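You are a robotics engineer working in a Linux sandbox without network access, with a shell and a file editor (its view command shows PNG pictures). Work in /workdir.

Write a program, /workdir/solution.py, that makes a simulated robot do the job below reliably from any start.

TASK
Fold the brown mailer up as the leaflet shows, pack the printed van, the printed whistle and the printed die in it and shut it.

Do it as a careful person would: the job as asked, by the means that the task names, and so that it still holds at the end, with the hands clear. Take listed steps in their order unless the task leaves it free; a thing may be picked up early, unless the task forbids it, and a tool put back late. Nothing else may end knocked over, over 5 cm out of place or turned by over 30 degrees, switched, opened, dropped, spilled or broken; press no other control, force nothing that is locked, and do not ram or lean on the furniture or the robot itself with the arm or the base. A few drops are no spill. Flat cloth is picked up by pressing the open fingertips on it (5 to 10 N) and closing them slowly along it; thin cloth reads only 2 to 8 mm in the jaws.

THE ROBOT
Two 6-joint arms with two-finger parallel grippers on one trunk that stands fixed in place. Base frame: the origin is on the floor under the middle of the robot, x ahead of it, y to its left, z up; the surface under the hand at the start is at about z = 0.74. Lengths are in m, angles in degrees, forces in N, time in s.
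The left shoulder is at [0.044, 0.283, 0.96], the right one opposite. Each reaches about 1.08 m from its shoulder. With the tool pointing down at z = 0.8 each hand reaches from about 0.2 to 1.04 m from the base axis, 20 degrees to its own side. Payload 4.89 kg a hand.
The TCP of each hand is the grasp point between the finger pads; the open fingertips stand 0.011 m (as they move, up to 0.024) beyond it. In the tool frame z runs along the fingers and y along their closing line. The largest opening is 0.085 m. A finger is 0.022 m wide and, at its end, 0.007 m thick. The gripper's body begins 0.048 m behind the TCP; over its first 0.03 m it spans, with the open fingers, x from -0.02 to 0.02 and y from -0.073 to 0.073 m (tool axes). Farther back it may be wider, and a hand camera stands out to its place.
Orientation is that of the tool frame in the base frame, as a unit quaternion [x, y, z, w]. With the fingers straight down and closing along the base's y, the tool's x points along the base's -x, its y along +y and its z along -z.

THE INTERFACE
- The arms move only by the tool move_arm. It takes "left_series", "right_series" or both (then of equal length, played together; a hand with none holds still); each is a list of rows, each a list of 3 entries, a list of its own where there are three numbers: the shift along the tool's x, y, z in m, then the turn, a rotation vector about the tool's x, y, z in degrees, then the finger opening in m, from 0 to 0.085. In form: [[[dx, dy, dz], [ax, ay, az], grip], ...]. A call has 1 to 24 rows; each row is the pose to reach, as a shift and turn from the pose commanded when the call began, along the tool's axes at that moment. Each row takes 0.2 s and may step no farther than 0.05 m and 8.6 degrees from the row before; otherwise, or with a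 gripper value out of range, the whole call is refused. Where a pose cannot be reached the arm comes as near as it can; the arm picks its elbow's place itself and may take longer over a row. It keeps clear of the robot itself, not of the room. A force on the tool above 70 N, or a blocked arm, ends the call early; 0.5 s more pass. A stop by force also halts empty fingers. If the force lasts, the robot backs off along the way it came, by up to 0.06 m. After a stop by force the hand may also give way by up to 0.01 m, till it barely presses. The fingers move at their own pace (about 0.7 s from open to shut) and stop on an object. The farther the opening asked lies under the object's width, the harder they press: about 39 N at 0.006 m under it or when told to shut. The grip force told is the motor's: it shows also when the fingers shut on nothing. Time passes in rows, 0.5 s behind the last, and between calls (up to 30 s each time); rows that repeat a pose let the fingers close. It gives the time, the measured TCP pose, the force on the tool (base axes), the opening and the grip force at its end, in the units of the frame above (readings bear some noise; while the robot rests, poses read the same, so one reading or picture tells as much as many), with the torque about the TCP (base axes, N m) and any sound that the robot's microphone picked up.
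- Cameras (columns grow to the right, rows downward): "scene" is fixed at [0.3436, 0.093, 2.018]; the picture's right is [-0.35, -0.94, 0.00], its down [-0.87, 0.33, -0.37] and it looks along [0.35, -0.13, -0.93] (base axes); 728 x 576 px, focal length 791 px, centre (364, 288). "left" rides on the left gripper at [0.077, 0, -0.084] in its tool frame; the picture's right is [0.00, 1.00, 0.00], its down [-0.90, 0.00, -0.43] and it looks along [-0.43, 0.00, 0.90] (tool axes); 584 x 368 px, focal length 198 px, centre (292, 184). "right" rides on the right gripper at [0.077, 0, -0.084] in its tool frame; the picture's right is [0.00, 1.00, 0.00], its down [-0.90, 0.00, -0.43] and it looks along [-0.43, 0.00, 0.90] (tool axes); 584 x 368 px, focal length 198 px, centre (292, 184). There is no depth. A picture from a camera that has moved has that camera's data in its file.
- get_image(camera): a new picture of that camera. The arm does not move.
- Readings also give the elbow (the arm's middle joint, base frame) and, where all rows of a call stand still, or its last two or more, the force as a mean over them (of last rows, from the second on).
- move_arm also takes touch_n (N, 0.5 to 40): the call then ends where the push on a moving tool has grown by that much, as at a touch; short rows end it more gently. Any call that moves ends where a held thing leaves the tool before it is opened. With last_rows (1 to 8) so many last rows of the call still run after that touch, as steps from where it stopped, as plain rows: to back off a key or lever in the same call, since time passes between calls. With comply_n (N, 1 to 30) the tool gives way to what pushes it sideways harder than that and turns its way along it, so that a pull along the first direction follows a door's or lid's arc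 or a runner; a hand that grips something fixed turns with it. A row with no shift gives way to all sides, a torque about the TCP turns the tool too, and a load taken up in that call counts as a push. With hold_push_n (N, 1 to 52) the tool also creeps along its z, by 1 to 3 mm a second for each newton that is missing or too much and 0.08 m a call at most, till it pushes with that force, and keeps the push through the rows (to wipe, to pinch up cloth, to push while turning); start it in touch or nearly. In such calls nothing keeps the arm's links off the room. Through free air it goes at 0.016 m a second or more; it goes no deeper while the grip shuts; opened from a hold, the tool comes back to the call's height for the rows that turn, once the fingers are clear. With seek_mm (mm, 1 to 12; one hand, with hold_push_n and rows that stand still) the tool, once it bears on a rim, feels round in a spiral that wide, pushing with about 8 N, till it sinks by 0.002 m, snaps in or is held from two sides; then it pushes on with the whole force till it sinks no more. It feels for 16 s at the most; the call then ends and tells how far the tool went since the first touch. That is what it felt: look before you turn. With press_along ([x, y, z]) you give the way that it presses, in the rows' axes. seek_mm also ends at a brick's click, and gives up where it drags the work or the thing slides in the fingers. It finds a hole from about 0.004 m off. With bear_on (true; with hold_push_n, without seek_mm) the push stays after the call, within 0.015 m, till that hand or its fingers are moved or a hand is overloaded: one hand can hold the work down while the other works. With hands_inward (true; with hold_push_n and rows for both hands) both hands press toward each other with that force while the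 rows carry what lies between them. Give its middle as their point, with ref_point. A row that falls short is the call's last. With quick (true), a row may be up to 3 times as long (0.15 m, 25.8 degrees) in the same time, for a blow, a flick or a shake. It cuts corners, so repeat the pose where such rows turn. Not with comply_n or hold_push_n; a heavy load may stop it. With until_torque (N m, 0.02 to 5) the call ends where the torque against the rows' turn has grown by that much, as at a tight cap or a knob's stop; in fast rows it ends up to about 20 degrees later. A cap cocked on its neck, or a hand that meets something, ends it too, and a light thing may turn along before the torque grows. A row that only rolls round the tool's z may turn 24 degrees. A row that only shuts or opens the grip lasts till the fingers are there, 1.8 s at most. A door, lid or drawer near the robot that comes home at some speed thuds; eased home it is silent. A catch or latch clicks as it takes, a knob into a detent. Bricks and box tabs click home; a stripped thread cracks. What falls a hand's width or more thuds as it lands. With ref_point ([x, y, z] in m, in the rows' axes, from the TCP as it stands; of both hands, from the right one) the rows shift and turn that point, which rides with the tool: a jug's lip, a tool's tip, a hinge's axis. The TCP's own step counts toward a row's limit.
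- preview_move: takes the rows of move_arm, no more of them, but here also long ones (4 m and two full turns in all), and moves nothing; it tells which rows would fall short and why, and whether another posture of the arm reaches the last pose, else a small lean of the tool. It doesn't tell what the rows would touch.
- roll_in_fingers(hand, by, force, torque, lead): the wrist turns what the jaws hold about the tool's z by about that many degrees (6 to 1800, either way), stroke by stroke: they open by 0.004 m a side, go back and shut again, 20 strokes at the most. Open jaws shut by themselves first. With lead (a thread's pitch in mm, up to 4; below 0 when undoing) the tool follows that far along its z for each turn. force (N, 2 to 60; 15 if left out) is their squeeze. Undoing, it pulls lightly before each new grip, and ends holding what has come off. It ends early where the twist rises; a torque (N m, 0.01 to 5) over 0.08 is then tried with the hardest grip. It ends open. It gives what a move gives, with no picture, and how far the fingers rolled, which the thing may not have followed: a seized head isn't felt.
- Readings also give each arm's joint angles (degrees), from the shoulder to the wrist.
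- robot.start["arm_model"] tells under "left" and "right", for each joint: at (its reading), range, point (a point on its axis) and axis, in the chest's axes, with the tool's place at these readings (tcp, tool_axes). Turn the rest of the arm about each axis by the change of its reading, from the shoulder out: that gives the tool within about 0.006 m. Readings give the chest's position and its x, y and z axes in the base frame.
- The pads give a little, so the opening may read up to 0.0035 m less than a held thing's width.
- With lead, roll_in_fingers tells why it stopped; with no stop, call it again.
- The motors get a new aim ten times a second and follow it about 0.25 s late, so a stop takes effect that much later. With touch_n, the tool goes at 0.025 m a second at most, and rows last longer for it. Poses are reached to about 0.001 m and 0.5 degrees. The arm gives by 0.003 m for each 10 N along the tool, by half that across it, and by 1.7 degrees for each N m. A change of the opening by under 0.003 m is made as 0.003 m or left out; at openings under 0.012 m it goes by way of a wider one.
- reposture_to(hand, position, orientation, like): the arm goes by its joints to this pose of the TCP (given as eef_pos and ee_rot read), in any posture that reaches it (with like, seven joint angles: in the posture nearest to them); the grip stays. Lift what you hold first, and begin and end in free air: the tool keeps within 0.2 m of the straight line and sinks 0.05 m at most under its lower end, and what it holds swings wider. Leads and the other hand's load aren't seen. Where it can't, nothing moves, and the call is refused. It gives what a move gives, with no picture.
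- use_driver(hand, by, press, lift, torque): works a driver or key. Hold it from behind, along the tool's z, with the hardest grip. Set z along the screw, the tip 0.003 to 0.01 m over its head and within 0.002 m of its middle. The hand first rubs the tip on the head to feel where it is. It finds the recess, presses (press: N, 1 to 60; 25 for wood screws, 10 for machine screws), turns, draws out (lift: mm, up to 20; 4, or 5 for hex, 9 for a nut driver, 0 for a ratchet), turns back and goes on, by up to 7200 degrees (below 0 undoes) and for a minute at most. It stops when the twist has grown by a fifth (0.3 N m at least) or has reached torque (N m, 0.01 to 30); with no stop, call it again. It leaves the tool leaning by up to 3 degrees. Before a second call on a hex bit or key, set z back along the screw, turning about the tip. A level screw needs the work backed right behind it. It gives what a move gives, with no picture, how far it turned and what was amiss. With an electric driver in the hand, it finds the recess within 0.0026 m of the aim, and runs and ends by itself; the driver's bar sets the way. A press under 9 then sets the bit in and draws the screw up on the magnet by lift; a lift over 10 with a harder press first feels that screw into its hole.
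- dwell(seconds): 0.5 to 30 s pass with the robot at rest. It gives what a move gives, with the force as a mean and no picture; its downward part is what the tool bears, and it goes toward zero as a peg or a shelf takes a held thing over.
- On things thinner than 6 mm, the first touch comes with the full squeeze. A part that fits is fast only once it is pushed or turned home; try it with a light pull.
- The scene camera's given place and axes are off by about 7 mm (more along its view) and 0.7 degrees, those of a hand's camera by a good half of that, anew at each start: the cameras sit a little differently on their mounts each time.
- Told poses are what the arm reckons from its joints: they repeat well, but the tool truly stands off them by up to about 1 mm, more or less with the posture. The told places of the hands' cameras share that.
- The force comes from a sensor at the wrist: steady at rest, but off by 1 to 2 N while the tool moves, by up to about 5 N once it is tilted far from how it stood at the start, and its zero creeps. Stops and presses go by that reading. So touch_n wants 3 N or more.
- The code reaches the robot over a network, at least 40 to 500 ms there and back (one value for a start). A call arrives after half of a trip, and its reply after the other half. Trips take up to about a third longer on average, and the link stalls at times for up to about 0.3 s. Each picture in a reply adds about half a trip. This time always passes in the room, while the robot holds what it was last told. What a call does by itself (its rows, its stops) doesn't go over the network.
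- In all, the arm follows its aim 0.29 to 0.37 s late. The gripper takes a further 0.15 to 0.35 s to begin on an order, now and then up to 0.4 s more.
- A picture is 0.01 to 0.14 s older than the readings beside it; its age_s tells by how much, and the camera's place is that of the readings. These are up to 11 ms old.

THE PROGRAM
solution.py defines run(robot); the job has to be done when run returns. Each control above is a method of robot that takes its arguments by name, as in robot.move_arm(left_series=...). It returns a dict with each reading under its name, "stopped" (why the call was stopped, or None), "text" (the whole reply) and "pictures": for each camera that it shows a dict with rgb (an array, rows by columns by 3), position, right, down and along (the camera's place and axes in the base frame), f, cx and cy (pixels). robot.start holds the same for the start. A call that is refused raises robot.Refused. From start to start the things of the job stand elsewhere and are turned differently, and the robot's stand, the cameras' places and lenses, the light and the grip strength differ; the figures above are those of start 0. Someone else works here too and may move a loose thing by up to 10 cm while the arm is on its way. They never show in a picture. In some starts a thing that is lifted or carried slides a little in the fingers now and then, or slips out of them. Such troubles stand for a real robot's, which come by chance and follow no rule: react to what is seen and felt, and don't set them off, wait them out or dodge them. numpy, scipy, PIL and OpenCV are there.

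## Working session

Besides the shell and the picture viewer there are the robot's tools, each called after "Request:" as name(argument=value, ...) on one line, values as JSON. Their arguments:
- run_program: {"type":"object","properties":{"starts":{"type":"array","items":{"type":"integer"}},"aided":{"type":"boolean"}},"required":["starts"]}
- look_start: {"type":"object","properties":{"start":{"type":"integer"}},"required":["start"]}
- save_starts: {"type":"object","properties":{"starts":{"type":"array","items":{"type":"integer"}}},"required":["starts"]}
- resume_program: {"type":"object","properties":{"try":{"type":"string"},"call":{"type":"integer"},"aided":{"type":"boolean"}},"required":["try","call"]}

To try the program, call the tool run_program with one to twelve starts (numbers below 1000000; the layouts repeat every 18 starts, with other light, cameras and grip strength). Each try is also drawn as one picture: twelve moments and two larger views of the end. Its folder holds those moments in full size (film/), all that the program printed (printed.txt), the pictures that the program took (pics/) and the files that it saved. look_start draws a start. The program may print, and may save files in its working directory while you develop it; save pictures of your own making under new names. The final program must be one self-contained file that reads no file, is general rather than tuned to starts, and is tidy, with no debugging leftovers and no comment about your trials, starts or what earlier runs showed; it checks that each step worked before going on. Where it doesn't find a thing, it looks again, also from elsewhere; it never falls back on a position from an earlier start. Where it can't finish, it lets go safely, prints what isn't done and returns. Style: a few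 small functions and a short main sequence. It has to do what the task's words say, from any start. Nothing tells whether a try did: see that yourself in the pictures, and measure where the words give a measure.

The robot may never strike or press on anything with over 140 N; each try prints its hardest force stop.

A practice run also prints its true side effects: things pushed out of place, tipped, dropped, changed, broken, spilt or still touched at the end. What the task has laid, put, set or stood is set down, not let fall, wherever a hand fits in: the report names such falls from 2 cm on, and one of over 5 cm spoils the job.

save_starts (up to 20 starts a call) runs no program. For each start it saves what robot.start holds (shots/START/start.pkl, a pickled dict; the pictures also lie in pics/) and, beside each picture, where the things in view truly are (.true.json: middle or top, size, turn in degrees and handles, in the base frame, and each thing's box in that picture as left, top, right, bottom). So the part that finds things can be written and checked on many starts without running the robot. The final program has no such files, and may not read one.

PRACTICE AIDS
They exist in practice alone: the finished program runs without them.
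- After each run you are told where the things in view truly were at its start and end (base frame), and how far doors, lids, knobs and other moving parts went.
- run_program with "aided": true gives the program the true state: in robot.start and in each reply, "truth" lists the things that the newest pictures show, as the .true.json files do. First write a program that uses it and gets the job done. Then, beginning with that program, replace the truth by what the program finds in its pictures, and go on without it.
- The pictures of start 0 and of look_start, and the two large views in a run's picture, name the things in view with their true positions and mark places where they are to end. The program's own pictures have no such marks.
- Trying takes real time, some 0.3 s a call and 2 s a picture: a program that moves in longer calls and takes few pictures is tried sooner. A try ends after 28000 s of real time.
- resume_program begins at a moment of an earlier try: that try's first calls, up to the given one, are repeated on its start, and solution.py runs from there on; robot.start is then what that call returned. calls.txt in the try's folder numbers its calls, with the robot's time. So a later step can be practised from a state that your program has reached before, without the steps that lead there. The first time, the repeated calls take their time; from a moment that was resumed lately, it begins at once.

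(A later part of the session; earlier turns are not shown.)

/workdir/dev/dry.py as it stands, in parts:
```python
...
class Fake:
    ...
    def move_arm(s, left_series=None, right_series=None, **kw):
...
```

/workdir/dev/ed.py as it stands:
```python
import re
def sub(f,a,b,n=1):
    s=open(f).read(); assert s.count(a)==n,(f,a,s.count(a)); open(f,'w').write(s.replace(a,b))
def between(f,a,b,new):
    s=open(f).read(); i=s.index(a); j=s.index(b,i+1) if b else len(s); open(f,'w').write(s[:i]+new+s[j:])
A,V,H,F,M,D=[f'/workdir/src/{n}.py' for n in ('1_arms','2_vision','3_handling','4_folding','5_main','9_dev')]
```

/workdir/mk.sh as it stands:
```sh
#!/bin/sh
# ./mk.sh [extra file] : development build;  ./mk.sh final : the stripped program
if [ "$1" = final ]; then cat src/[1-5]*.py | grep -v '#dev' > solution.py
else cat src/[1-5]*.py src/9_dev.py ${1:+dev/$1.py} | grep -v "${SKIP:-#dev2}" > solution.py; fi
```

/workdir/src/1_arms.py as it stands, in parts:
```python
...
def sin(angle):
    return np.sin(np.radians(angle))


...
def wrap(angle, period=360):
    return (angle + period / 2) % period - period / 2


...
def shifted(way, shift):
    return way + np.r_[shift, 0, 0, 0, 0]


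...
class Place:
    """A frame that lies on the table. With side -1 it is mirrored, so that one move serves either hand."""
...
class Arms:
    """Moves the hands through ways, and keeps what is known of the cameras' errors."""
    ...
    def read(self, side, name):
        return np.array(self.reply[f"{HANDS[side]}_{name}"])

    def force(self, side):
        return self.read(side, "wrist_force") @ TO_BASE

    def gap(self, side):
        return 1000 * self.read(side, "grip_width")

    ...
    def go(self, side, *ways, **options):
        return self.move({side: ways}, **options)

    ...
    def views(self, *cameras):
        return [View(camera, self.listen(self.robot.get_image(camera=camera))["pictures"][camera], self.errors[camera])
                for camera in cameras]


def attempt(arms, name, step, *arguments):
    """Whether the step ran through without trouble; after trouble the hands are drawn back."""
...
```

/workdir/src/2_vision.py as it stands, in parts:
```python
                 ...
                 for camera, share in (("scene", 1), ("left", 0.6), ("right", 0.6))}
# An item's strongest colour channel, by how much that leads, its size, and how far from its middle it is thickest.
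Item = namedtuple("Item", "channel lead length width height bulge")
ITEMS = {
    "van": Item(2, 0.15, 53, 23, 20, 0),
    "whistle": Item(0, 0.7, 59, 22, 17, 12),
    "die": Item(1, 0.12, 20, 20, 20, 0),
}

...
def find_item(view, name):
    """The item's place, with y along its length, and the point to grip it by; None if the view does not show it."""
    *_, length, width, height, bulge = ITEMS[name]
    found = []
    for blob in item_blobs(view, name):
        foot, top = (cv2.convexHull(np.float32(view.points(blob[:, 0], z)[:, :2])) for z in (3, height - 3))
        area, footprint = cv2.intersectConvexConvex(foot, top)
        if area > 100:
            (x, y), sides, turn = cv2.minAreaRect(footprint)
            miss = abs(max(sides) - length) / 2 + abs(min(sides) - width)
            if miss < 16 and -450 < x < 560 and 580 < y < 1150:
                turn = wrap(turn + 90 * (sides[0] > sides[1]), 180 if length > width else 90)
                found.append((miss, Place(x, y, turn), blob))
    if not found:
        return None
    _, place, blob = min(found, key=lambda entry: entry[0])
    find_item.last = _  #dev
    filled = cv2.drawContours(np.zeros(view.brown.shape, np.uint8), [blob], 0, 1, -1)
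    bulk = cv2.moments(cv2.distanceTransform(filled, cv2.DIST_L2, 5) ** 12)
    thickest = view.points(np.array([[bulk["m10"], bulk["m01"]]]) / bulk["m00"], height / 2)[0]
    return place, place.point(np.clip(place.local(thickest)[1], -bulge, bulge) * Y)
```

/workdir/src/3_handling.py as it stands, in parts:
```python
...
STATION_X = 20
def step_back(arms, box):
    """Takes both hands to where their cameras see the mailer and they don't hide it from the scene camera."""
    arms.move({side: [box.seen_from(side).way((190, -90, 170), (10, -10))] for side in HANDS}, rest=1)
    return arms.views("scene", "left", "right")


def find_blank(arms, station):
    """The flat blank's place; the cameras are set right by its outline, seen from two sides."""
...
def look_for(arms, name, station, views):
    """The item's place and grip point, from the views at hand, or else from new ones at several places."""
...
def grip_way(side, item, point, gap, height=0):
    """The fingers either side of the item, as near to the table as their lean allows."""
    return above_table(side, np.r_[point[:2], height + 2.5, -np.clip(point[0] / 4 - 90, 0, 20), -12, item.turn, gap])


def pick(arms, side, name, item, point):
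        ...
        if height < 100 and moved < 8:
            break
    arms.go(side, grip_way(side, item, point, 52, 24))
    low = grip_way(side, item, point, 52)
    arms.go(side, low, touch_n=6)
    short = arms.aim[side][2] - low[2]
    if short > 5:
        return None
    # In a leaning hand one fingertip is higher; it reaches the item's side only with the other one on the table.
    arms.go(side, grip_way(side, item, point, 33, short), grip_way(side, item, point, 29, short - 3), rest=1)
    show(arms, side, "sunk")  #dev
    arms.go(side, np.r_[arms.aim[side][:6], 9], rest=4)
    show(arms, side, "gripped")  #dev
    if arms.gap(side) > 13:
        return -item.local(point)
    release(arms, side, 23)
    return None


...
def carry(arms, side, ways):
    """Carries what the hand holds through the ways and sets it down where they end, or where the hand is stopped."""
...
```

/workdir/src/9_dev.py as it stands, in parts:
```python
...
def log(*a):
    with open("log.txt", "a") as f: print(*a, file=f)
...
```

```bash
cd /workdir; for s in 10 28; do echo == $s; grep -v "fits\|SEEN\|  true \|inside?\|seen\| 110 \|sunk\|carried" runs/073_start$s/log.txt | cut -c1-110; done
```

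```text
== 10
   over whistle 45 (array([ 424.1, 1037.3,    0. ]), 7, 1.6) true 427 1043 8 26 tilt 0
[17] gripped r [ 423. 1049.    8.  -16.  -19.] e=[-0.2  0.1  0.2] F=[-1. -1.  0.] w=23.5 
[19] down r [430. 800.  10. -18. -12.] e=[0. 0. 0.] F=[-2. -0.  1.] w=23.1 stopped in row 1 (right hand): the 
[20] released r [430. 800.  14. -18. -12.] e=[-0.1 -0.1  0.1] F=[-1. -1.  0.] w=50.0 
   over van 45 (array([306.9, 953.7,   0. ]), -50, 2.2) true 307 954 10 -51 tilt 0
[34] gripped r [307. 954.   5.   0. -12.] e=[ 0.1 -0.2  1.5] F=[-1.  0.  2.] w=23.1 
[36] down r [ 441. 1050.   12.  -20.  -20.] e=[0. 0. 0.] F=[-1. -0.  1.] w=22.5 stopped in row 1 (right hand):
[37] released r [ 440. 1049.   15.  -20.  -20.] e=[-0.3 -0.2 -0.7] F=[-2. -1.  0.] w=46.4 
== 28
   over whistle 45 (array([ 423.3, 1040.5,    0. ]), 12, 2.0) true 427 1043 8 26 tilt 0
[17] gripped r [ 421. 1053.    8.  -15.  -20.] e=[-0.2  0.3  0.1] F=[-0. -0.  1.] w=24.0 
   over van 45 (array([307.5, 956.1,   0. ]), -51, 3.9) true 307 954 10 -51 tilt 0
[32] gripped r [307. 956.   4.  -0. -12.] e=[-0.1 -0.   0.5] F=[-0.  0.  1.] w=26.0 
[34] down r [ 440. 1050.   13.  -20.  -20.] e=[0. 0. 0.] F=[-0. -0.  2.] w=25.5 stopped in row 1 (right hand):
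[35] released r [ 440. 1050.   18.  -20.  -20.] e=[-0.5  0.4  0.7] F=[-1. -1.  1.] w=49.5 
   over van 45 (array([ 437.4, 1053.3,    0. ]), -11, 4.4) true 438 1050 10 -12 tilt 0
[49] gripped r [ 437. 1054.   11.  -19.  -21.] e=[-0.8  0.8  2.4] F=[-1. -1.  4.] w=24.0 
[51] down r [ 440. 1041.   21.  -20.  -18.] e=[0. 0. 0.] F=[-1. -1.  2.] w=22.0 stopped in row 1 (right hand):
[52] released r [ 440. 1040.   27.  -20.  -18.] e=[-0.  -0.4  0.3] F=[-1. -0.  1.] w=57.2 
   over van 45 (array([ 447.9, 1043.4,    0. ]), 33, 7.6) true 451 1038 15 31 tilt 19
   resumed after stopped in row 3 (right hand): the held thing left the tool;
[67] gripped r [ 449. 1045.   13.  -20.  -18.] e=[1.  1.2 4.5] F=[ 1. -1.  8.] w=17.2 
[69] down r [ 300. 1060.   12.   -0.  -24.] e=[0. 0. 0.] F=[0. 0. 1.] w=17.2 stopped in row 1 (right hand): th
[70] released r [ 299. 1060.   17.   -0.  -24.] e=[-0.7 -0.4 -0.3] F=[ 0. -0. -0.] w=46.9 
   over van 45 (array([ 299.4, 1067.9,    0. ]), 72, 6.2) true 305 1065 13 72 tilt 103
[84] gripped r [ 299. 1068.   12.    0.  -25.] e=[-0.5 -0.   4.4] F=[-1. -2.  8.] w=21.1 
[86] down r [400. 950.  16. -10. -12.] e=[0. 0. 0.] F=[-0.  0.  2.] w=19.1 stopped in row 1 (right hand): the 
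[87] released r [399. 949.  19. -10. -12.] e=[-0.6 -0.5 -0.5] F=[-1. -0.  1.] w=43.6 
   over van 45 (array([402.3, 951.6,   0. ]), 73, 5.0) true 407 949 13 72 tilt 103
[101] gripped r [402. 953.  13. -11. -13.] e=[0.1 1.3 7.4] F=[ 0.  0. 13.] w=21.6 
[103] down r [ 420. 1040.   22.  -15.  -18.] e=[0. 0. 0.] F=[-0.  0.  2.] w=19.1 stopped in row 1 (right hand)
[104] released r [ 420. 1040.   27.  -15.  -18.] e=[-0.2  0.3  0.2] F=[-0. -0.  1.] w=50.8 
   over van 45 (array([ 424.1, 1047.1,    0. ]), 20, 7.2) true 426 1041 13 20 tilt 103
[118] gripped r [ 425. 1047.    8.  -16.  -18.] e=[ 0.7  0.2 -0.2] F=[-1. -0.  1.] w=26.4 
[120] down r [ 430. 1000.   27.  -17.  -12.] e=[0. 0. 0.] F=[-1. -0.  2.] w=26.4 stopped in row 1 (right hand)
[121] released r [ 430. 1000.   30.  -17.  -12.] e=[ 0.1  0.2 -0.4] F=[-1. -0.  1.] w=45.5 
   over van 45 (array([ 417. , 1001.4,    0. ]), -21, 5.2) true 417 998 10 -20 tilt 0
   over van 45 (array([ 416.8, 1001.3,    0. ]), -20, 5.1) true 417 998 10 -20 tilt 0
[147] gripped r [ 416. 1002.   17.  -15.  -12.] e=[-0.5  0.4  6.8] F=[-1.  0. 14.] w=24.0 
[149] down r [ 330. 1050.   20.    0.  -20.] e=[0. 0. 0.] F=[0. 0. 1.] w=23.5 stopped in row 1 (right hand): t
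[150] released r [ 330. 1050.   22.    0.  -20.] e=[-0.4 -0.2 -0.5] F=[-0. -0.  0.] w=40.0 
   over die 45 (array([-202.5, 1006.5,    0. ]), -8, 2.6) true -201 1005 10 -7 tilt 0
[164] gripped l [-202. 1007.    3.   -0.  -15.] e=[0.1 0.3 0. ] F=[-1. -0. -2.] w=20.0 
[166] down l [-300. 1040.    5.   -0.  -19.] e=[0. 0. 0.] F=[-1. -0. -1.] w=20.0 stopped in row 1 (left hand):
[167] released l [-299. 1040.    7.    0.  -19.] e=[ 0.8 -0.1 -0.3] F=[-0. -1. -1.] w=38.1 
   over die 45 (array([-302.7, 1038. ,    0. ]), 25, 3.1) true -300 1039 10 26 tilt 0
[181] gripped l [-303. 1038.    5.    0.  -17.] e=[-0.1  0.2 -0.2] F=[ 0. -0. -1.] w=20.0 
[183] down l [-200. 1050.    7.    0.  -26.] e=[0. 0. 0.] F=[-1.  0. -1.] w=20.0 stopped in row 1 (left hand):
[184] released l [-200. 1050.   12.    0.  -26.] e=[-0.3 -0.3  0.3] F=[-1. -1. -2.] w=46.0 
   over die 45 (array([-200.6, 1048.9,    0. ]), 40, 2.1) true -199 1050 10 43 tilt 0
[198] gripped l [-201. 1049.    9.   -0.  -25.] e=[-0.  -0.   0.8] F=[-1. -1.  0.] w=22.0 
[200] down l [-201. 1000.   11.   -0.  -15.] e=[0. 0. 0.] F=[-1. -0. -0.] w=21.1 stopped in row 1 (left hand):
[201] released l [-200. 1000.   13.   -0.  -15.] e=[ 0.1 -0.5 -0. ] F=[-1. -1. -1.] w=40.7 
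```

```bash
cd /workdir; ls runs/073_start10/pics runs/073_start10/film | grep -v json | tr '\n' ' '; python - <<'E'
from PIL import Image
import glob
fs=sorted(glob.glob('runs/073_start10/pics/*right.png'))
f2=sorted(glob.glob('runs/073_start10/pics/*left.png'))
f3=sorted(glob.glob('runs/073_start28/pics/*right.png'))
print(fs,f2)
out=Image.new('RGB',(1800,1200))
def put(f,box,k): out.paste(Image.open(f).convert('RGB').crop(box).resize((600,600),Image.LANCZOS),((k%3)*600,(k//3)*600))
put(fs[-6],(232,100,352,220),0); put(fs[-5],(232,160,352,280),1); put(f2[-5],(0,60,240,300),2)
put(f3[9],(232,100,352,220),3);put(f3[12],(232,100,352,220),4);put(f3[15],(232,100,352,220),5)
out.save('/tmp/v.png')
E
```

```text
runs/073_start10/film: 00_0s.png 01_5s.png 02_12s.png 03_23s.png 04_29s.png 05_37s.png 06_43s.png 07_55s.png 08_58s.png 09_63s.png 10_65s.png 11_68s.png  runs/073_start10/pics: 000_left.png 000_right.png 000_scene.png 002_scene.png 003_left.png 004_right.png 006_scene.png 007_left.png 008_right.png 012_right.png 014_right.png 027_scene.png 028_left.png 029_right.png 033_right.png 035_right.png 048_scene.png 049_left.png 050_right.png 052_scene.png 053_left.png 054_right.png 056_scene.png 057_left.png 058_right.png 060_scene.png 061_left.png 062_right.png 064_scene.png 065_left.png 066_right.png ['runs/073_start10/pics/000_right.png', 'runs/073_start10/pics/004_right.png', 'runs/073_start10/pics/008_right.png', 'runs/073_start10/pics/012_right.png', 'runs/073_start10/pics/014_right.png', 'runs/073_start10/pics/029_right.png', 'runs/073_start10/pics/033_right.png', 'runs/073_start10/pics/035_right.png', 'runs/073_start10/pics/050_right.png', 'runs/073_start10/pics/054_right.png', 'runs/073_start10/pics/058_right.png', 'runs/073_start10/pics/062_right.png', 'runs/073_start10/pics/066_right.png']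 ['runs/073_start10/pics/000_left.png', 'runs/073_start10/pics/003_left.png', 'runs/073_start10/pics/007_left.png', 'runs/073_start10/pics/028_left.png', 'runs/073_start10/pics/049_left.png', 'runs/073_start10/pics/053_left.png', 'runs/073_start10/pics/057_left.png', 'runs/073_start10/pics/061_left.png', 'runs/073_start10/pics/065_left.png']
```

View /tmp/v.png

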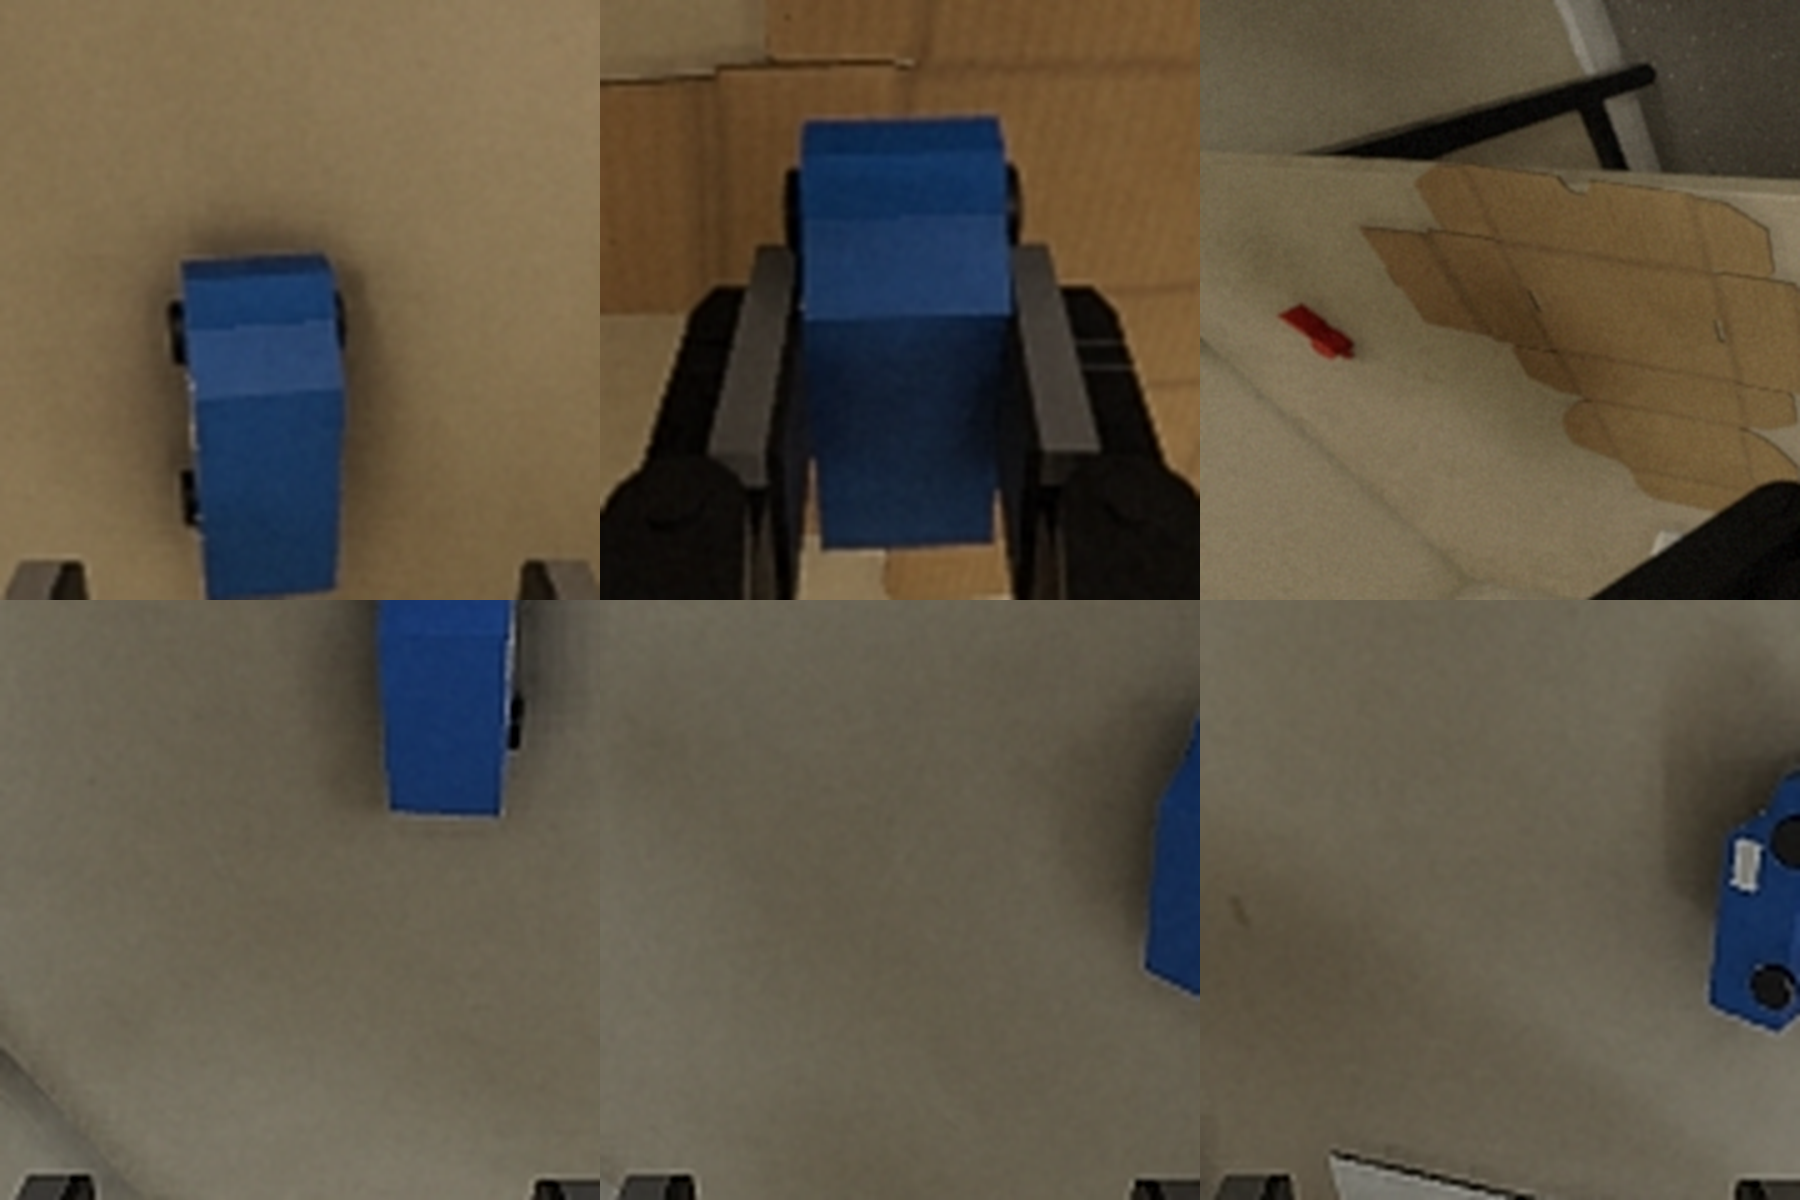

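```bash
cd /workdir; cat > dev/pv.py <<'E'

def run(robot):
    arms = Arms(robot); rng = np.random.default_rng(int(abs(robot.start["pictures"]["scene"]["position"][0]) * 1e5))
    def van():
        n = arms.n; arms.views("right"); m = arms.T["printed van"]
        assert m["n"] > n
        return Place(-m["centre"][1] * 1000, m["centre"][0] * 1000, wrap(m["yaw"], 180)), m["centre"][2] * 1000 - 740, m["tilt"]
    item = Place(307, 954, -51)
    arms.go(1, grip_way(1, item, item.origin, 52, 100), rest=1)
    item, z, tilt = van()
    for k in range(NUM):
        sink, offset = VARIANTS[k % len(VARIANTS)]
        e = rng.normal(0, 0.7, 2)
        point = item.point((e[0], offset * rng.choice([-1, 1]) + e[1], 0))
        arms.go(1, grip_way(1, item, point, 52, 60), grip_way(1, item, point, 52, 24), grip_way(1, item, point, 52), grip_way(1, item, point, 33, sink), rest=2)
        arms.go(1, np.r_[arms.aim[1][:6], 9], rest=4)
        w, f = arms.gap(1), arms.force(1)[2]
        new = Place(rng.uniform(270, 340), rng.uniform(900, 1000), rng.uniform(-85, 85))
        carry(arms, 1, [grip_way(1, new, new.origin, 22, h) for h in (45, 20)])
        clear = shifted(arms.aim[1], (28 - arms.aim[1][2]) * np.array([*sin(arms.aim[1][3:5]), 1]) + 10 * Z)
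        arms.go(1, clear, rest=1)
        turn = item.turn
        item, z, tilt = van()
        log("RESULT", sink, offset, f"turn={turn:.0f} w={w:.1f} F={f:.0f} z={z:.0f} tilt={tilt}", "STUCK" if z > 17 else "")
        if z > 17:
            for _ in range(6):
                arms.robot.move_arm(right_series=[[[0, s * 0.05, -0.02], [0, 0, 0], 0.06] for s in (1, -1, 1, -1, 0)] + [[[0, 0, 0], [0, 0, 0], 0.06]], quick=True)
                item, z, tilt = van()
                if z < 17: break
            else: return
        if tilt > 20 or item.origin[0] > 400 or item.origin[1] > 1040 or item.origin[0] < 200: return
        arms.go(1, shifted(arms.aim[1], 30 * Z))
NUM = 36
VARIANTS = [(0, 0), (0, 8), (4, 0)]
E
./mk.sh pv
```

```text
(no output)
```

Request:
run_program(starts=[10,46,64], aided=true)

```text
start 10: the program ran to its end; ended at 483 s after 284 calls; force stops 0; side effects: none; picture: runs/074_start10/film.png
truly, at the start (base frame, m): brown mailer middle [0.74, -0.099, 0.741], turned -94.0 degrees; printed van middle [0.954, -0.307, 0.75], turned 129.0 degrees; brown mailer inside top [0.744, -0.1, 0.743], turned -94.0 degrees; printed whistle middle [1.043, -0.427, 0.748], turned 26.0 degrees; printed die middle [1.005, 0.201, 0.75], turned 173.0 degrees; brown mailer right front ear middle [0.653, -0.195, 0.741], turned to -0.0 degrees (shut 90.0, open 0.0); brown mailer right inner wall middle [0.726, -0.275, 0.741], turned to -0.0 degrees (shut 90.0, open 0.0); brown mailer right wall top middle [0.729, -0.244, 0.741], turned to -0.0 degrees (shut 90.0, open 0.0); brown mailer right outer wall middle [0.731, -0.211, 0.741], turned to -0.0 degrees (shut 90.0, open 0.0); brown mailer front wall middle [0.66, -0.093, 0.741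], turned to 0.0 degrees (shut 90.0, open 0.0); brown mailer left front ear middle [0.669, 0.009, 0.741], turned to -0.0 degrees (shut 90.0, open 0.0); brown mailer right back ear middle [0.811, -0.207, 0.741], turned to 0.0 degrees (shut 90.0, open 0.0); brown mailer left inner wall middle [0.753, 0.077, 0.741], turned to -0.0 degrees (shut 90.0, open 0.0); brown mailer left wall top middle [0.751, 0.045, 0.741], turned to -0.0 degrees (shut 90.0, open 0.0); brown mailer left outer wall middle [0.748, 0.013, 0.741], turned to -0.0 degrees (shut 90.0, open 0.0); brown mailer back wall middle [0.82, -0.105, 0.741], turned to -0.0 degrees (shut 90.0, open 0.0)
truly, at the end (base frame, m): brown mailer middle [0.74, -0.099, 0.741], turned -94.0 degrees; printed van middle [0.983, -0.304, 0.75], turned 125.0 degrees; brown mailer inside top [0.744, -0.1, 0.743], turned -94.0 degrees; printed whistle middle [1.043, -0.427, 0.748], turned 26.0 degrees; printed die middle [1.005, 0.201, 0.75], turned 173.0 degrees; brown mailer right lid wing middle [0.892, -0.204, 0.741], turned to 0.0 degrees (shut 90.0, open 0.0); brown mailer tuck flap middle [0.974, -0.117, 0.741], turned to -0.0 degrees (shut 90.0, open 0.0); brown mailer right back ear middle [0.811, -0.207, 0.741], turned to 0.0 degrees (shut 90.0, open 0.0); brown mailer lid middle [0.899, -0.111, 0.741], turned to -0.0 degrees (shut 90.0, open 0.0); brown mailer right inner wall middle [0.726, -0.275, 0.741], turned to -0.0 degrees (shut 90.0, open 0.0); brown mailer back wall middle [0.82, -0.105, 0.741], turned to -0.0 degrees (shut 90.0, open 0.0); brown mailer right wall top middle [0.729, -0.244, 0.741], turned to -0.0 degrees (shut 90.0, open 0.0); brown mailer right outer wall middle [0.731, -0.211, 0.741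], turned to -0.0 degrees (shut 90.0, open 0.0); brown mailer left lid wing middle [0.906, -0.018, 0.741], turned to 0.0 degrees (shut 90.0, open 0.0); brown mailer left back ear middle [0.826, -0.003, 0.741], turned to 0.0 degrees (shut 90.0, open 0.0); brown mailer right front ear middle [0.653, -0.195, 0.741], turned to -0.0 degrees (shut 90.0, open 0.0)
truly, parts that move: brown mailer right front ear turns from 90 (shut) to 0 (open) degrees: -0 at the start, -0 to -0 on the way, -0 at the end; brown mailer right inner wall turns from 90 (shut) to 0 (open) degrees: -0 at the start, -0 to -0 on the way, -0 at the end; brown mailer right wall top turns from 90 (shut) to 0 (open) degrees: -0 at the start, -0 to -0 on the way, -0 at the end; brown mailer right outer wall turns from 90 (shut) to 0 (open) degrees: -0 at the start, -0 to -0 on the way, -0 at the end; brown mailer front wall turns from 90 (shut) to 0 (open) degrees: 0 at the start, 0 to 0 on the way, 0 at the end; brown mailer left front ear turns from 90 (shut) to 0 (open) degrees: -0 at the start, -0 to -0 on the way, -0 at the end; brown mailer right back ear turns from 90 (shut) to 0 (open) degrees: 0 at the start, 0 to 0 on the way, 0 at the end; brown mailer left inner wall turns from 90 (shut) to 0 (open) degrees: -0 at the start, -0 to -0 on the way, -0 at the end

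start 46: the program ran to its end; ended at 540 s after 290 calls; force stops 0; side effects: none; picture: runs/074_start46/film.png
truly, at the start (base frame, m): brown mailer middle [0.74, -0.099, 0.741], turned -94.0 degrees; printed van middle [0.954, -0.307, 0.75], turned 129.0 degrees; brown mailer inside top [0.744, -0.1, 0.743], turned -94.0 degrees; printed whistle middle [1.043, -0.427, 0.748], turned 26.0 degrees; printed die middle [1.005, 0.201, 0.75], turned 173.0 degrees; brown mailer right inner wall middle [0.726, -0.275, 0.741], turned to -0.0 degrees (shut 90.0, open 0.0); brown mailer right wall top middle [0.729, -0.244, 0.741], turned to -0.0 degrees (shut 90.0, open 0.0); brown mailer right front ear middle [0.653, -0.195, 0.741], turned to -0.0 degrees (shut 90.0, open 0.0); brown mailer right outer wall middle [0.731, -0.211, 0.741], turned to -0.0 degrees (shut 90.0, open 0.0); brown mailer left front ear middle [0.669, 0.009, 0.741], turned to -0.0 degrees (shut 90.0, open 0.0); brown mailer right back ear middle [0.811, -0.207, 0.741], turned to 0.0 degrees (shut 90.0, open 0.0); brown mailer left inner wall middle [0.753, 0.077, 0.741], turned to -0.0 degrees (shut 90.0, open 0.0); brown mailer left wall top middle [0.751, 0.045, 0.741], turned to -0.0 degrees (shut 90.0, open 0.0); brown mailer front wall middle [0.66, -0.093, 0.741], turned to 0.0 degrees (shut 90.0, open 0.0); brown mailer left outer wall middle [0.748, 0.013, 0.741], turned to -0.0 degrees (shut 90.0, open 0.0); brown mailer right lid wing middle [0.892, -0.204, 0.741], turned to 0.0 degrees (shut 90.0, open 0.0)
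truly, at the end (base frame, m): brown mailer middle [0.74, -0.099, 0.741], turned -94.0 degrees; printed van middle [0.956, -0.275, 0.75], turned -123.0 degrees; brown mailer inside top [0.744, -0.1, 0.743], turned -94.0 degrees; printed whistle middle [1.043, -0.427, 0.748], turned 26.0 degrees; printed die middle [1.005, 0.201, 0.75], turned 173.0 degrees; brown mailer right lid wing middle [0.892, -0.204, 0.741], turned to 0.0 degrees (shut 90.0, open 0.0); brown mailer right back ear middle [0.811, -0.207, 0.741], turned to 0.0 degrees (shut 90.0, open 0.0); brown mailer tuck flap middle [0.974, -0.117, 0.741], turned to -0.0 degrees (shut 90.0, open 0.0); brown mailer lid middle [0.899, -0.111, 0.741], turned to -0.0 degrees (shut 90.0, open 0.0); brown mailer back wall middle [0.82, -0.105, 0.741], turned to -0.0 degrees (shut 90.0, open 0.0); brown mailer right wall top middle [0.729, -0.244, 0.741], turned to -0.0 degrees (shut 90.0, open 0.0); brown mailer right inner wall middle [0.726, -0.275, 0.741], turned to -0.0 degrees (shut 90.0, open 0.0); brown mailer right outer wall middle [0.731, -0.211, 0.741], turned to -0.0 degrees (shut 90.0, open 0.0); brown mailer left lid wing middle [0.906, -0.018, 0.741], turned to 0.0 degrees (shut 90.0, open 0.0); brown mailer left back ear middle [0.826, -0.003, 0.741], turned to 0.0 degrees (shut 90.0, open 0.0); brown mailer right front ear middle [0.653, -0.195, 0.741], turned to -0.0 degrees (shut 90.0, open 0.0)
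truly, parts that move: brown mailer right inner wall turns from 90 (shut) to 0 (open) degrees: -0 at the start, -0 to -0 on the way, -0 at the end; brown mailer right wall top turns from 90 (shut) to 0 (open) degrees: -0 at the start, -0 to -0 on the way, -0 at the end; brown mailer right front ear turns from 90 (shut) to 0 (open) degrees: -0 at the start, -0 to -0 on the way, -0 at the end; brown mailer right outer wall turns from 90 (shut) to 0 (open) degrees: -0 at the start, -0 to -0 on the way, -0 at the end; brown mailer left front ear turns from 90 (shut) to 0 (open) degrees: -0 at the start, -0 to -0 on the way, -0 at the end; brown mailer right back ear turns from 90 (shut) to 0 (open) degrees: 0 at the start, 0 to 0 on the way, 0 at the end; brown mailer left inner wall turns from 90 (shut) to 0 (open) degrees: -0 at the start, -0 to -0 on the way, -0 at the end; brown mailer left wall top turns from 90 (shut) to 0 (open) degrees: -0 at the start, -0 to -0 on the way, -0 at the end

start 64: the program ran to its end; ended at 517 s after 288 calls; force stops 0; side effects: none; picture: runs/074_start64/film.png
truly, at the start (base frame, m): brown mailer middle [0.74, -0.099, 0.741], turned -94.0 degrees; printed van middle [0.954, -0.307, 0.75], turned 129.0 degrees; brown mailer inside top [0.744, -0.1, 0.743], turned -94.0 degrees; printed whistle middle [1.043, -0.427, 0.748], turned 26.0 degrees; printed die middle [1.005, 0.201, 0.75], turned 173.0 degrees; brown mailer right inner wall middle [0.726, -0.275, 0.741], turned to -0.0 degrees (shut 90.0, open 0.0); brown mailer right wall top middle [0.729, -0.244, 0.741], turned to -0.0 degrees (shut 90.0, open 0.0); brown mailer right outer wall middle [0.731, -0.211, 0.741], turned to -0.0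 degrees (shut 90.0, open 0.0); brown mailer left front ear middle [0.669, 0.009, 0.741], turned to -0.0 degrees (shut 90.0, open 0.0); brown mailer right front ear middle [0.653, -0.195, 0.741], turned to -0.0 degrees (shut 90.0, open 0.0); brown mailer right back ear middle [0.811, -0.207, 0.741], turned to 0.0 degrees (shut 90.0, open 0.0); brown mailer left inner wall middle [0.753, 0.077, 0.741], turned to -0.0 degrees (shut 90.0, open 0.0); brown mailer left wall top middle [0.751, 0.045, 0.741], turned to -0.0 degrees (shut 90.0, open 0.0); brown mailer left outer wall middle [0.748, 0.013, 0.741], turned to -0.0 degrees (shut 90.0, open 0.0); brown mailer right lid wing middle [0.892, -0.204, 0.741], turned to 0.0 degrees (shut 90.0, open 0.0); brown mailer front wall middle [0.66, -0.093, 0.741], turned to 0.0 degrees (shut 90.0, open 0.0)
truly, at the end (base frame, m): brown mailer middle [0.74, -0.099, 0.741], turned -94.0 degrees; printed van middle [0.938, -0.329, 0.75], turned 22.0 degrees; brown mailer inside top [0.744, -0.1, 0.743], turned -94.0 degrees; printed whistle middle [1.043, -0.427, 0.748], turned 26.0 degrees; printed die middle [1.005, 0.201, 0.75], turned 173.0 degrees; brown mailer right lid wing middle [0.892, -0.204, 0.741], turned to 0.0 degrees (shut 90.0, open 0.0); brown mailer right back ear middle [0.811, -0.207, 0.741], turned to 0.0 degrees (shut 90.0, open 0.0); brown mailer right inner wall middle [0.726, -0.275, 0.741], turned to -0.0 degrees (shut 90.0, open 0.0); brown mailer tuck flap middle [0.974, -0.117, 0.741], turned to -0.0 degrees (shut 90.0, open 0.0); brown mailer right wall top middle [0.729, -0.244, 0.741], turned to -0.0 degrees (shut 90.0, open 0.0); brown mailer lid middle [0.899, -0.111, 0.741], turned to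 -0.0 degrees (shut 90.0, open 0.0); brown mailer right outer wall middle [0.731, -0.211, 0.741], turned to -0.0 degrees (shut 90.0, open 0.0); brown mailer back wall middle [0.82, -0.105, 0.741], turned to -0.0 degrees (shut 90.0, open 0.0); brown mailer right front ear middle [0.653, -0.195, 0.741], turned to -0.0 degrees (shut 90.0, open 0.0); brown mailer left lid wing middle [0.906, -0.018, 0.741], turned to 0.0 degrees (shut 90.0, open 0.0); brown mailer left front ear middle [0.669, 0.009, 0.741], turned to -0.0 degrees (shut 90.0, open 0.0)
truly, parts that move: brown mailer right inner wall turns from 90 (shut) to 0 (open) degrees: -0 at the start, -0 to -0 on the way, -0 at the end; brown mailer right wall top turns from 90 (shut) to 0 (open) degrees: -0 at the start, -0 to -0 on the way, -0 at the end; brown mailer right outer wall turns from 90 (shut) to 0 (open) degrees: -0 at the start, -0 to -0 on the way, -0 at the end; brown mailer left front ear turns from 90 (shut) to 0 (open) degrees: -0 at the start, -0 to -0 on the way, -0 at the end; brown mailer right front ear turns from 90 (shut) to 0 (open) degrees: -0 at the start, -0 to -0 on the way, -0 at the end; brown mailer right back ear turns from 90 (shut) to 0 (open) degrees: 0 at the start, 0 to 0 on the way, 0 at the end; brown mailer left inner wall turns from 90 (shut) to 0 (open) degrees: -0 at the start, -0 to -0 on the way, -0 at the end; brown mailer left wall top turns from 90 (shut) to 0 (open) degrees: -0 at the start, -0 to -0 on the way, -0 at the end
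```

```bash
cd /workdir; cat runs/074_start*/log.txt | grep RESULT | sort -s -k2,3 | cut -c8- | column -c 200; grep -c "left the" runs/074_start*/texts.txt
```

```text
runs/074_start10/texts.txt:3
runs/074_start46/texts.txt:0
runs/074_start64/texts.txt:2bash: column: command not found
```

```bash
cd /workdir; cat runs/074_start*/log.txt | grep RESULT | python -c "
import sys,collections
d=collections.defaultdict(list)
for l in sys.stdin:
    p=l.split(); d[(p[1],p[2])].append(l)
for k,v in d.items():
    print(k,len(v),'stuck',sum('STUCK' in l for l in v))
    print('   ',' '.join(l.split()[3][5:]+':'+l.split()[4][2:]+('/F'+l.split()[5][2:] if float(l.split()[5][2:])>4 else '')+('*' if 'STUCK' in l else '') for l in v))
"; grep -B3 -A2 "left the\|the held" runs/074_start*/log.txt | grep -v "down\|released" | cut -c10-150
```

```text
('0', '0') 36 stuck 0
    -51:23.1 52:22.9 16:27.3 29:22.5 42:22.5 -15:27.3 -74:22.9 74:23.9 -57:23.5 29:27.3 35:23.1 73:22.9 -51:23.1 56:23.1 15:22.4 40:22.7 -66:23.7 0:22.0 -84:24.1 -62:23.1 -39:22.7 -31:22.0 -29:22.7 -9:22.0 -51:22.8 -74:23.6 -52:23.2 64:23.6 19:22.0 19:22.0 -8:22.0 -14:22.4 11:22.0 -52:23.2 -32:22.4 -38:22.4
('0', '8') 36 stuck 0
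    28:27.3 18:27.3 18:27.3 15:26.9 21:27.3 15:26.9 -26:27.3 58:26.5 -22:27.3 -1:26.9 24:27.3 -27:27.3 -13:27.2 34:27.2 -57:25.6 35:25.2 -12:24.8 18:27.2 -3:26.8 -9:26.8 -64:26.4 57:25.2 13:22.0 61:25.2 25:25.2 67:25.6 6:24.4 -62:24.8 44:26.4 -11:24.8 39:24.8 -42:26.0 -75:25.2 31:22.0 -79:25.6 48:24.8
('4', '0') 36 stuck 0
    74:23.5 -60:23.1 -58:23.1 6:22.1 44:22.9 -59:23.1 89:23.1 -2:22.1 43:23.1 28:22.9 -64:23.1 -52:23.1 -79:23.7 14:22.4 9:22.4 68:23.1 80:23.1 7:22.0 76:23.1 74:23.7 -12:22.4 52:23.1 -82:23.1 85:23.1 -33:22.8 81:23.2 -80:23.6 63:23.2 -9:22.0 -75:23.2 7:22.0 74:23.2 55:23.2 -46:23.2 -65:23.2 22:22.4
start10/log.txt-RESULT 0 0 turn=29 w=22.5 F=-1 z=10 tilt=0 
start10/log.txt:[85] carried r [312. 990.  26.  -0. -12.] e=[0. 0. 0.] F=[-0. -0. -1.] w=16.0 stopped in row 6 (right hand): the held 
start10/log.txt-RESULT 0 8 turn=15 w=26.9 F=-0 z=10 tilt=0 
start10/log.txt-[91] carried r [330. 936.  26.  -0. -12.] e=[ 0.1 -0.2 -0.1] F=[-0. -0. -1.] w=22.1 

start10/log.txt-RESULT 4 0 turn=89 w=23.1 F=-1 z=10 tilt=0 
start10/log.txt:[171] carried r [286. 948.  50.  -0. -12.] e=[0. 0. 0.] F=[-0. -1. -0.] w=8.8 stopped in row 7 (right hand): the held 
start10/log.txt-RESULT 0 0 turn=74 w=23.9 F=-0 z=10 tilt=0 
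start10/log.txt-[177] carried r [321. 942.  25.   0. -12.] e=[ 0.2  0.1 -0.4] F=[-1. -0. -0.] w=26.5 

start10/log.txt-RESULT 0 0 turn=-57 w=23.5 F=0 z=10 tilt=0 
start10/log.txt:[201] carried r [286. 982.  50.  -0. -12.] e=[0. 0. 0.] F=[-0. -0. -1.] w=9.7 stopped in row 5 (right hand): the held 
start10/log.txt-RESULT 0 8 turn=-22 w=27.3 F=-1 z=10 tilt=0 
start10/log.txt-[207] carried r [320. 923.  26.   0. -12.] e=[-0.  -0.2 -0.4] F=[-0. -0. -0.] w=23.1 

start64/log.txt:[5] carried r [318. 959.  50.  -0. -12.] e=[0. 0. 0.] F=[-1. -1. -0.] w=9.6 stopped in row 10 (right hand): the held
start64/log.txt-RESULT 0 0 turn=-51 w=22.8 F=2 z=10 tilt=0 
start64/log.txt-[11] carried r [316. 927.  26.   0. -12.] e=[0.3 0.6 0. ] F=[ 1. -1.  0.] w=25.2 

start64/log.txt-RESULT 0 8 turn=31 w=22.0 F=2 z=10 tilt=0 
start64/log.txt:[237] carried r [306. 949.  51.  -0. -12.] e=[0. 0. 0.] F=[ 1. -1. -0.] w=8.8 stopped in row 10 (right hand): the held
start64/log.txt-RESULT 4 0 turn=-46 w=23.2 F=0 z=10 tilt=0 
start64/log.txt-[243] carried r [315. 931.  27.  -0. -12.] e=[0.  0.3 0.7] F=[ 0. -1.  0.] w=22.4 
```

```bash
cd /workdir; python - <<'E'
exec(open('/workdir/dev/ed.py').read())
sub(H,'''    # In a leaning hand one fingertip is higher; it reaches the item's side only with the other one on the table.
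    arms.go(side, grip_way(side, item, point, 33, short), grip_way(side, item, point, 29, short - 3), rest=1)
''','''    arms.go(side, *[grip_way(side, item, point, 33, short - sink) for sink in (0, ITEMS[name].sink)], rest=1)
''')
sub(V,'''# An item's strongest colour channel, by how much that leads, its size, and how far from its middle it is thickest.
Item = namedtuple("Item", "channel lead length width height bulge")
ITEMS = {
    "van": Item(2, 0.15, 53, 23, 20, 0),
    "whistle": Item(0, 0.7, 59, 22, 17, 12),
    "die": Item(1, 0.12, 20, 20, 20, 0),
''','''# An item's strongest colour channel, by how much that leads, its size, how far from its middle it is thickest, and
# how far the fingers sink before they shut, so that both fingertips of a leaning hand reach a low item's sides.
Item = namedtuple("Item", "channel lead length width height bulge sink")
ITEMS = {
    "van": Item(2, 0.15, 53, 23, 20, 0, 0),
    "whistle": Item(0, 0.7, 59, 22, 17, 12, 3.5),
    "die": Item(1, 0.12, 20, 20, 20, 0, 0),
''')
sub(V,"    *_, length, width, height, bulge = ITEMS[name]\n","    length, width, height, bulge = ITEMS[name][2:6]\n")
E
cat > dev/pk.py <<'E'

def run(robot):
    arms = Arms(robot)
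    box, views = find_blank(arms, Place(STATION_X, 645))
    station = Place(STATION_X, 700)
    plan = [("whistle", (430, 1040), 40), ("whistle", (440, 1050), 40), ("whistle", (440, 1000), -60), ("whistle", (445, 1060), -40), ("whistle", (400, 1000), 60), ("whistle", (430, 900), 40), ("whistle", (430, 800), 0),
            ("van", (440, 1050), 40), ("van", (400, 1000), 50), ("van", (300, 1040), 40), ("van", (300, 950), 0)]
    for name, spot, turn in plan:
        found = look_for(arms, name, station, step_back(arms, station))
        def route(side, offset):
            item = Place(0, 0, arms.aim[side][5] + turn)
            return [grip_way(side, item, np.array(spot, float), 22, h) for h in (45, 20)]
        attempt(arms, name, put, name, found, route)
E
./mk.sh pk
```

```text
(no output)
```

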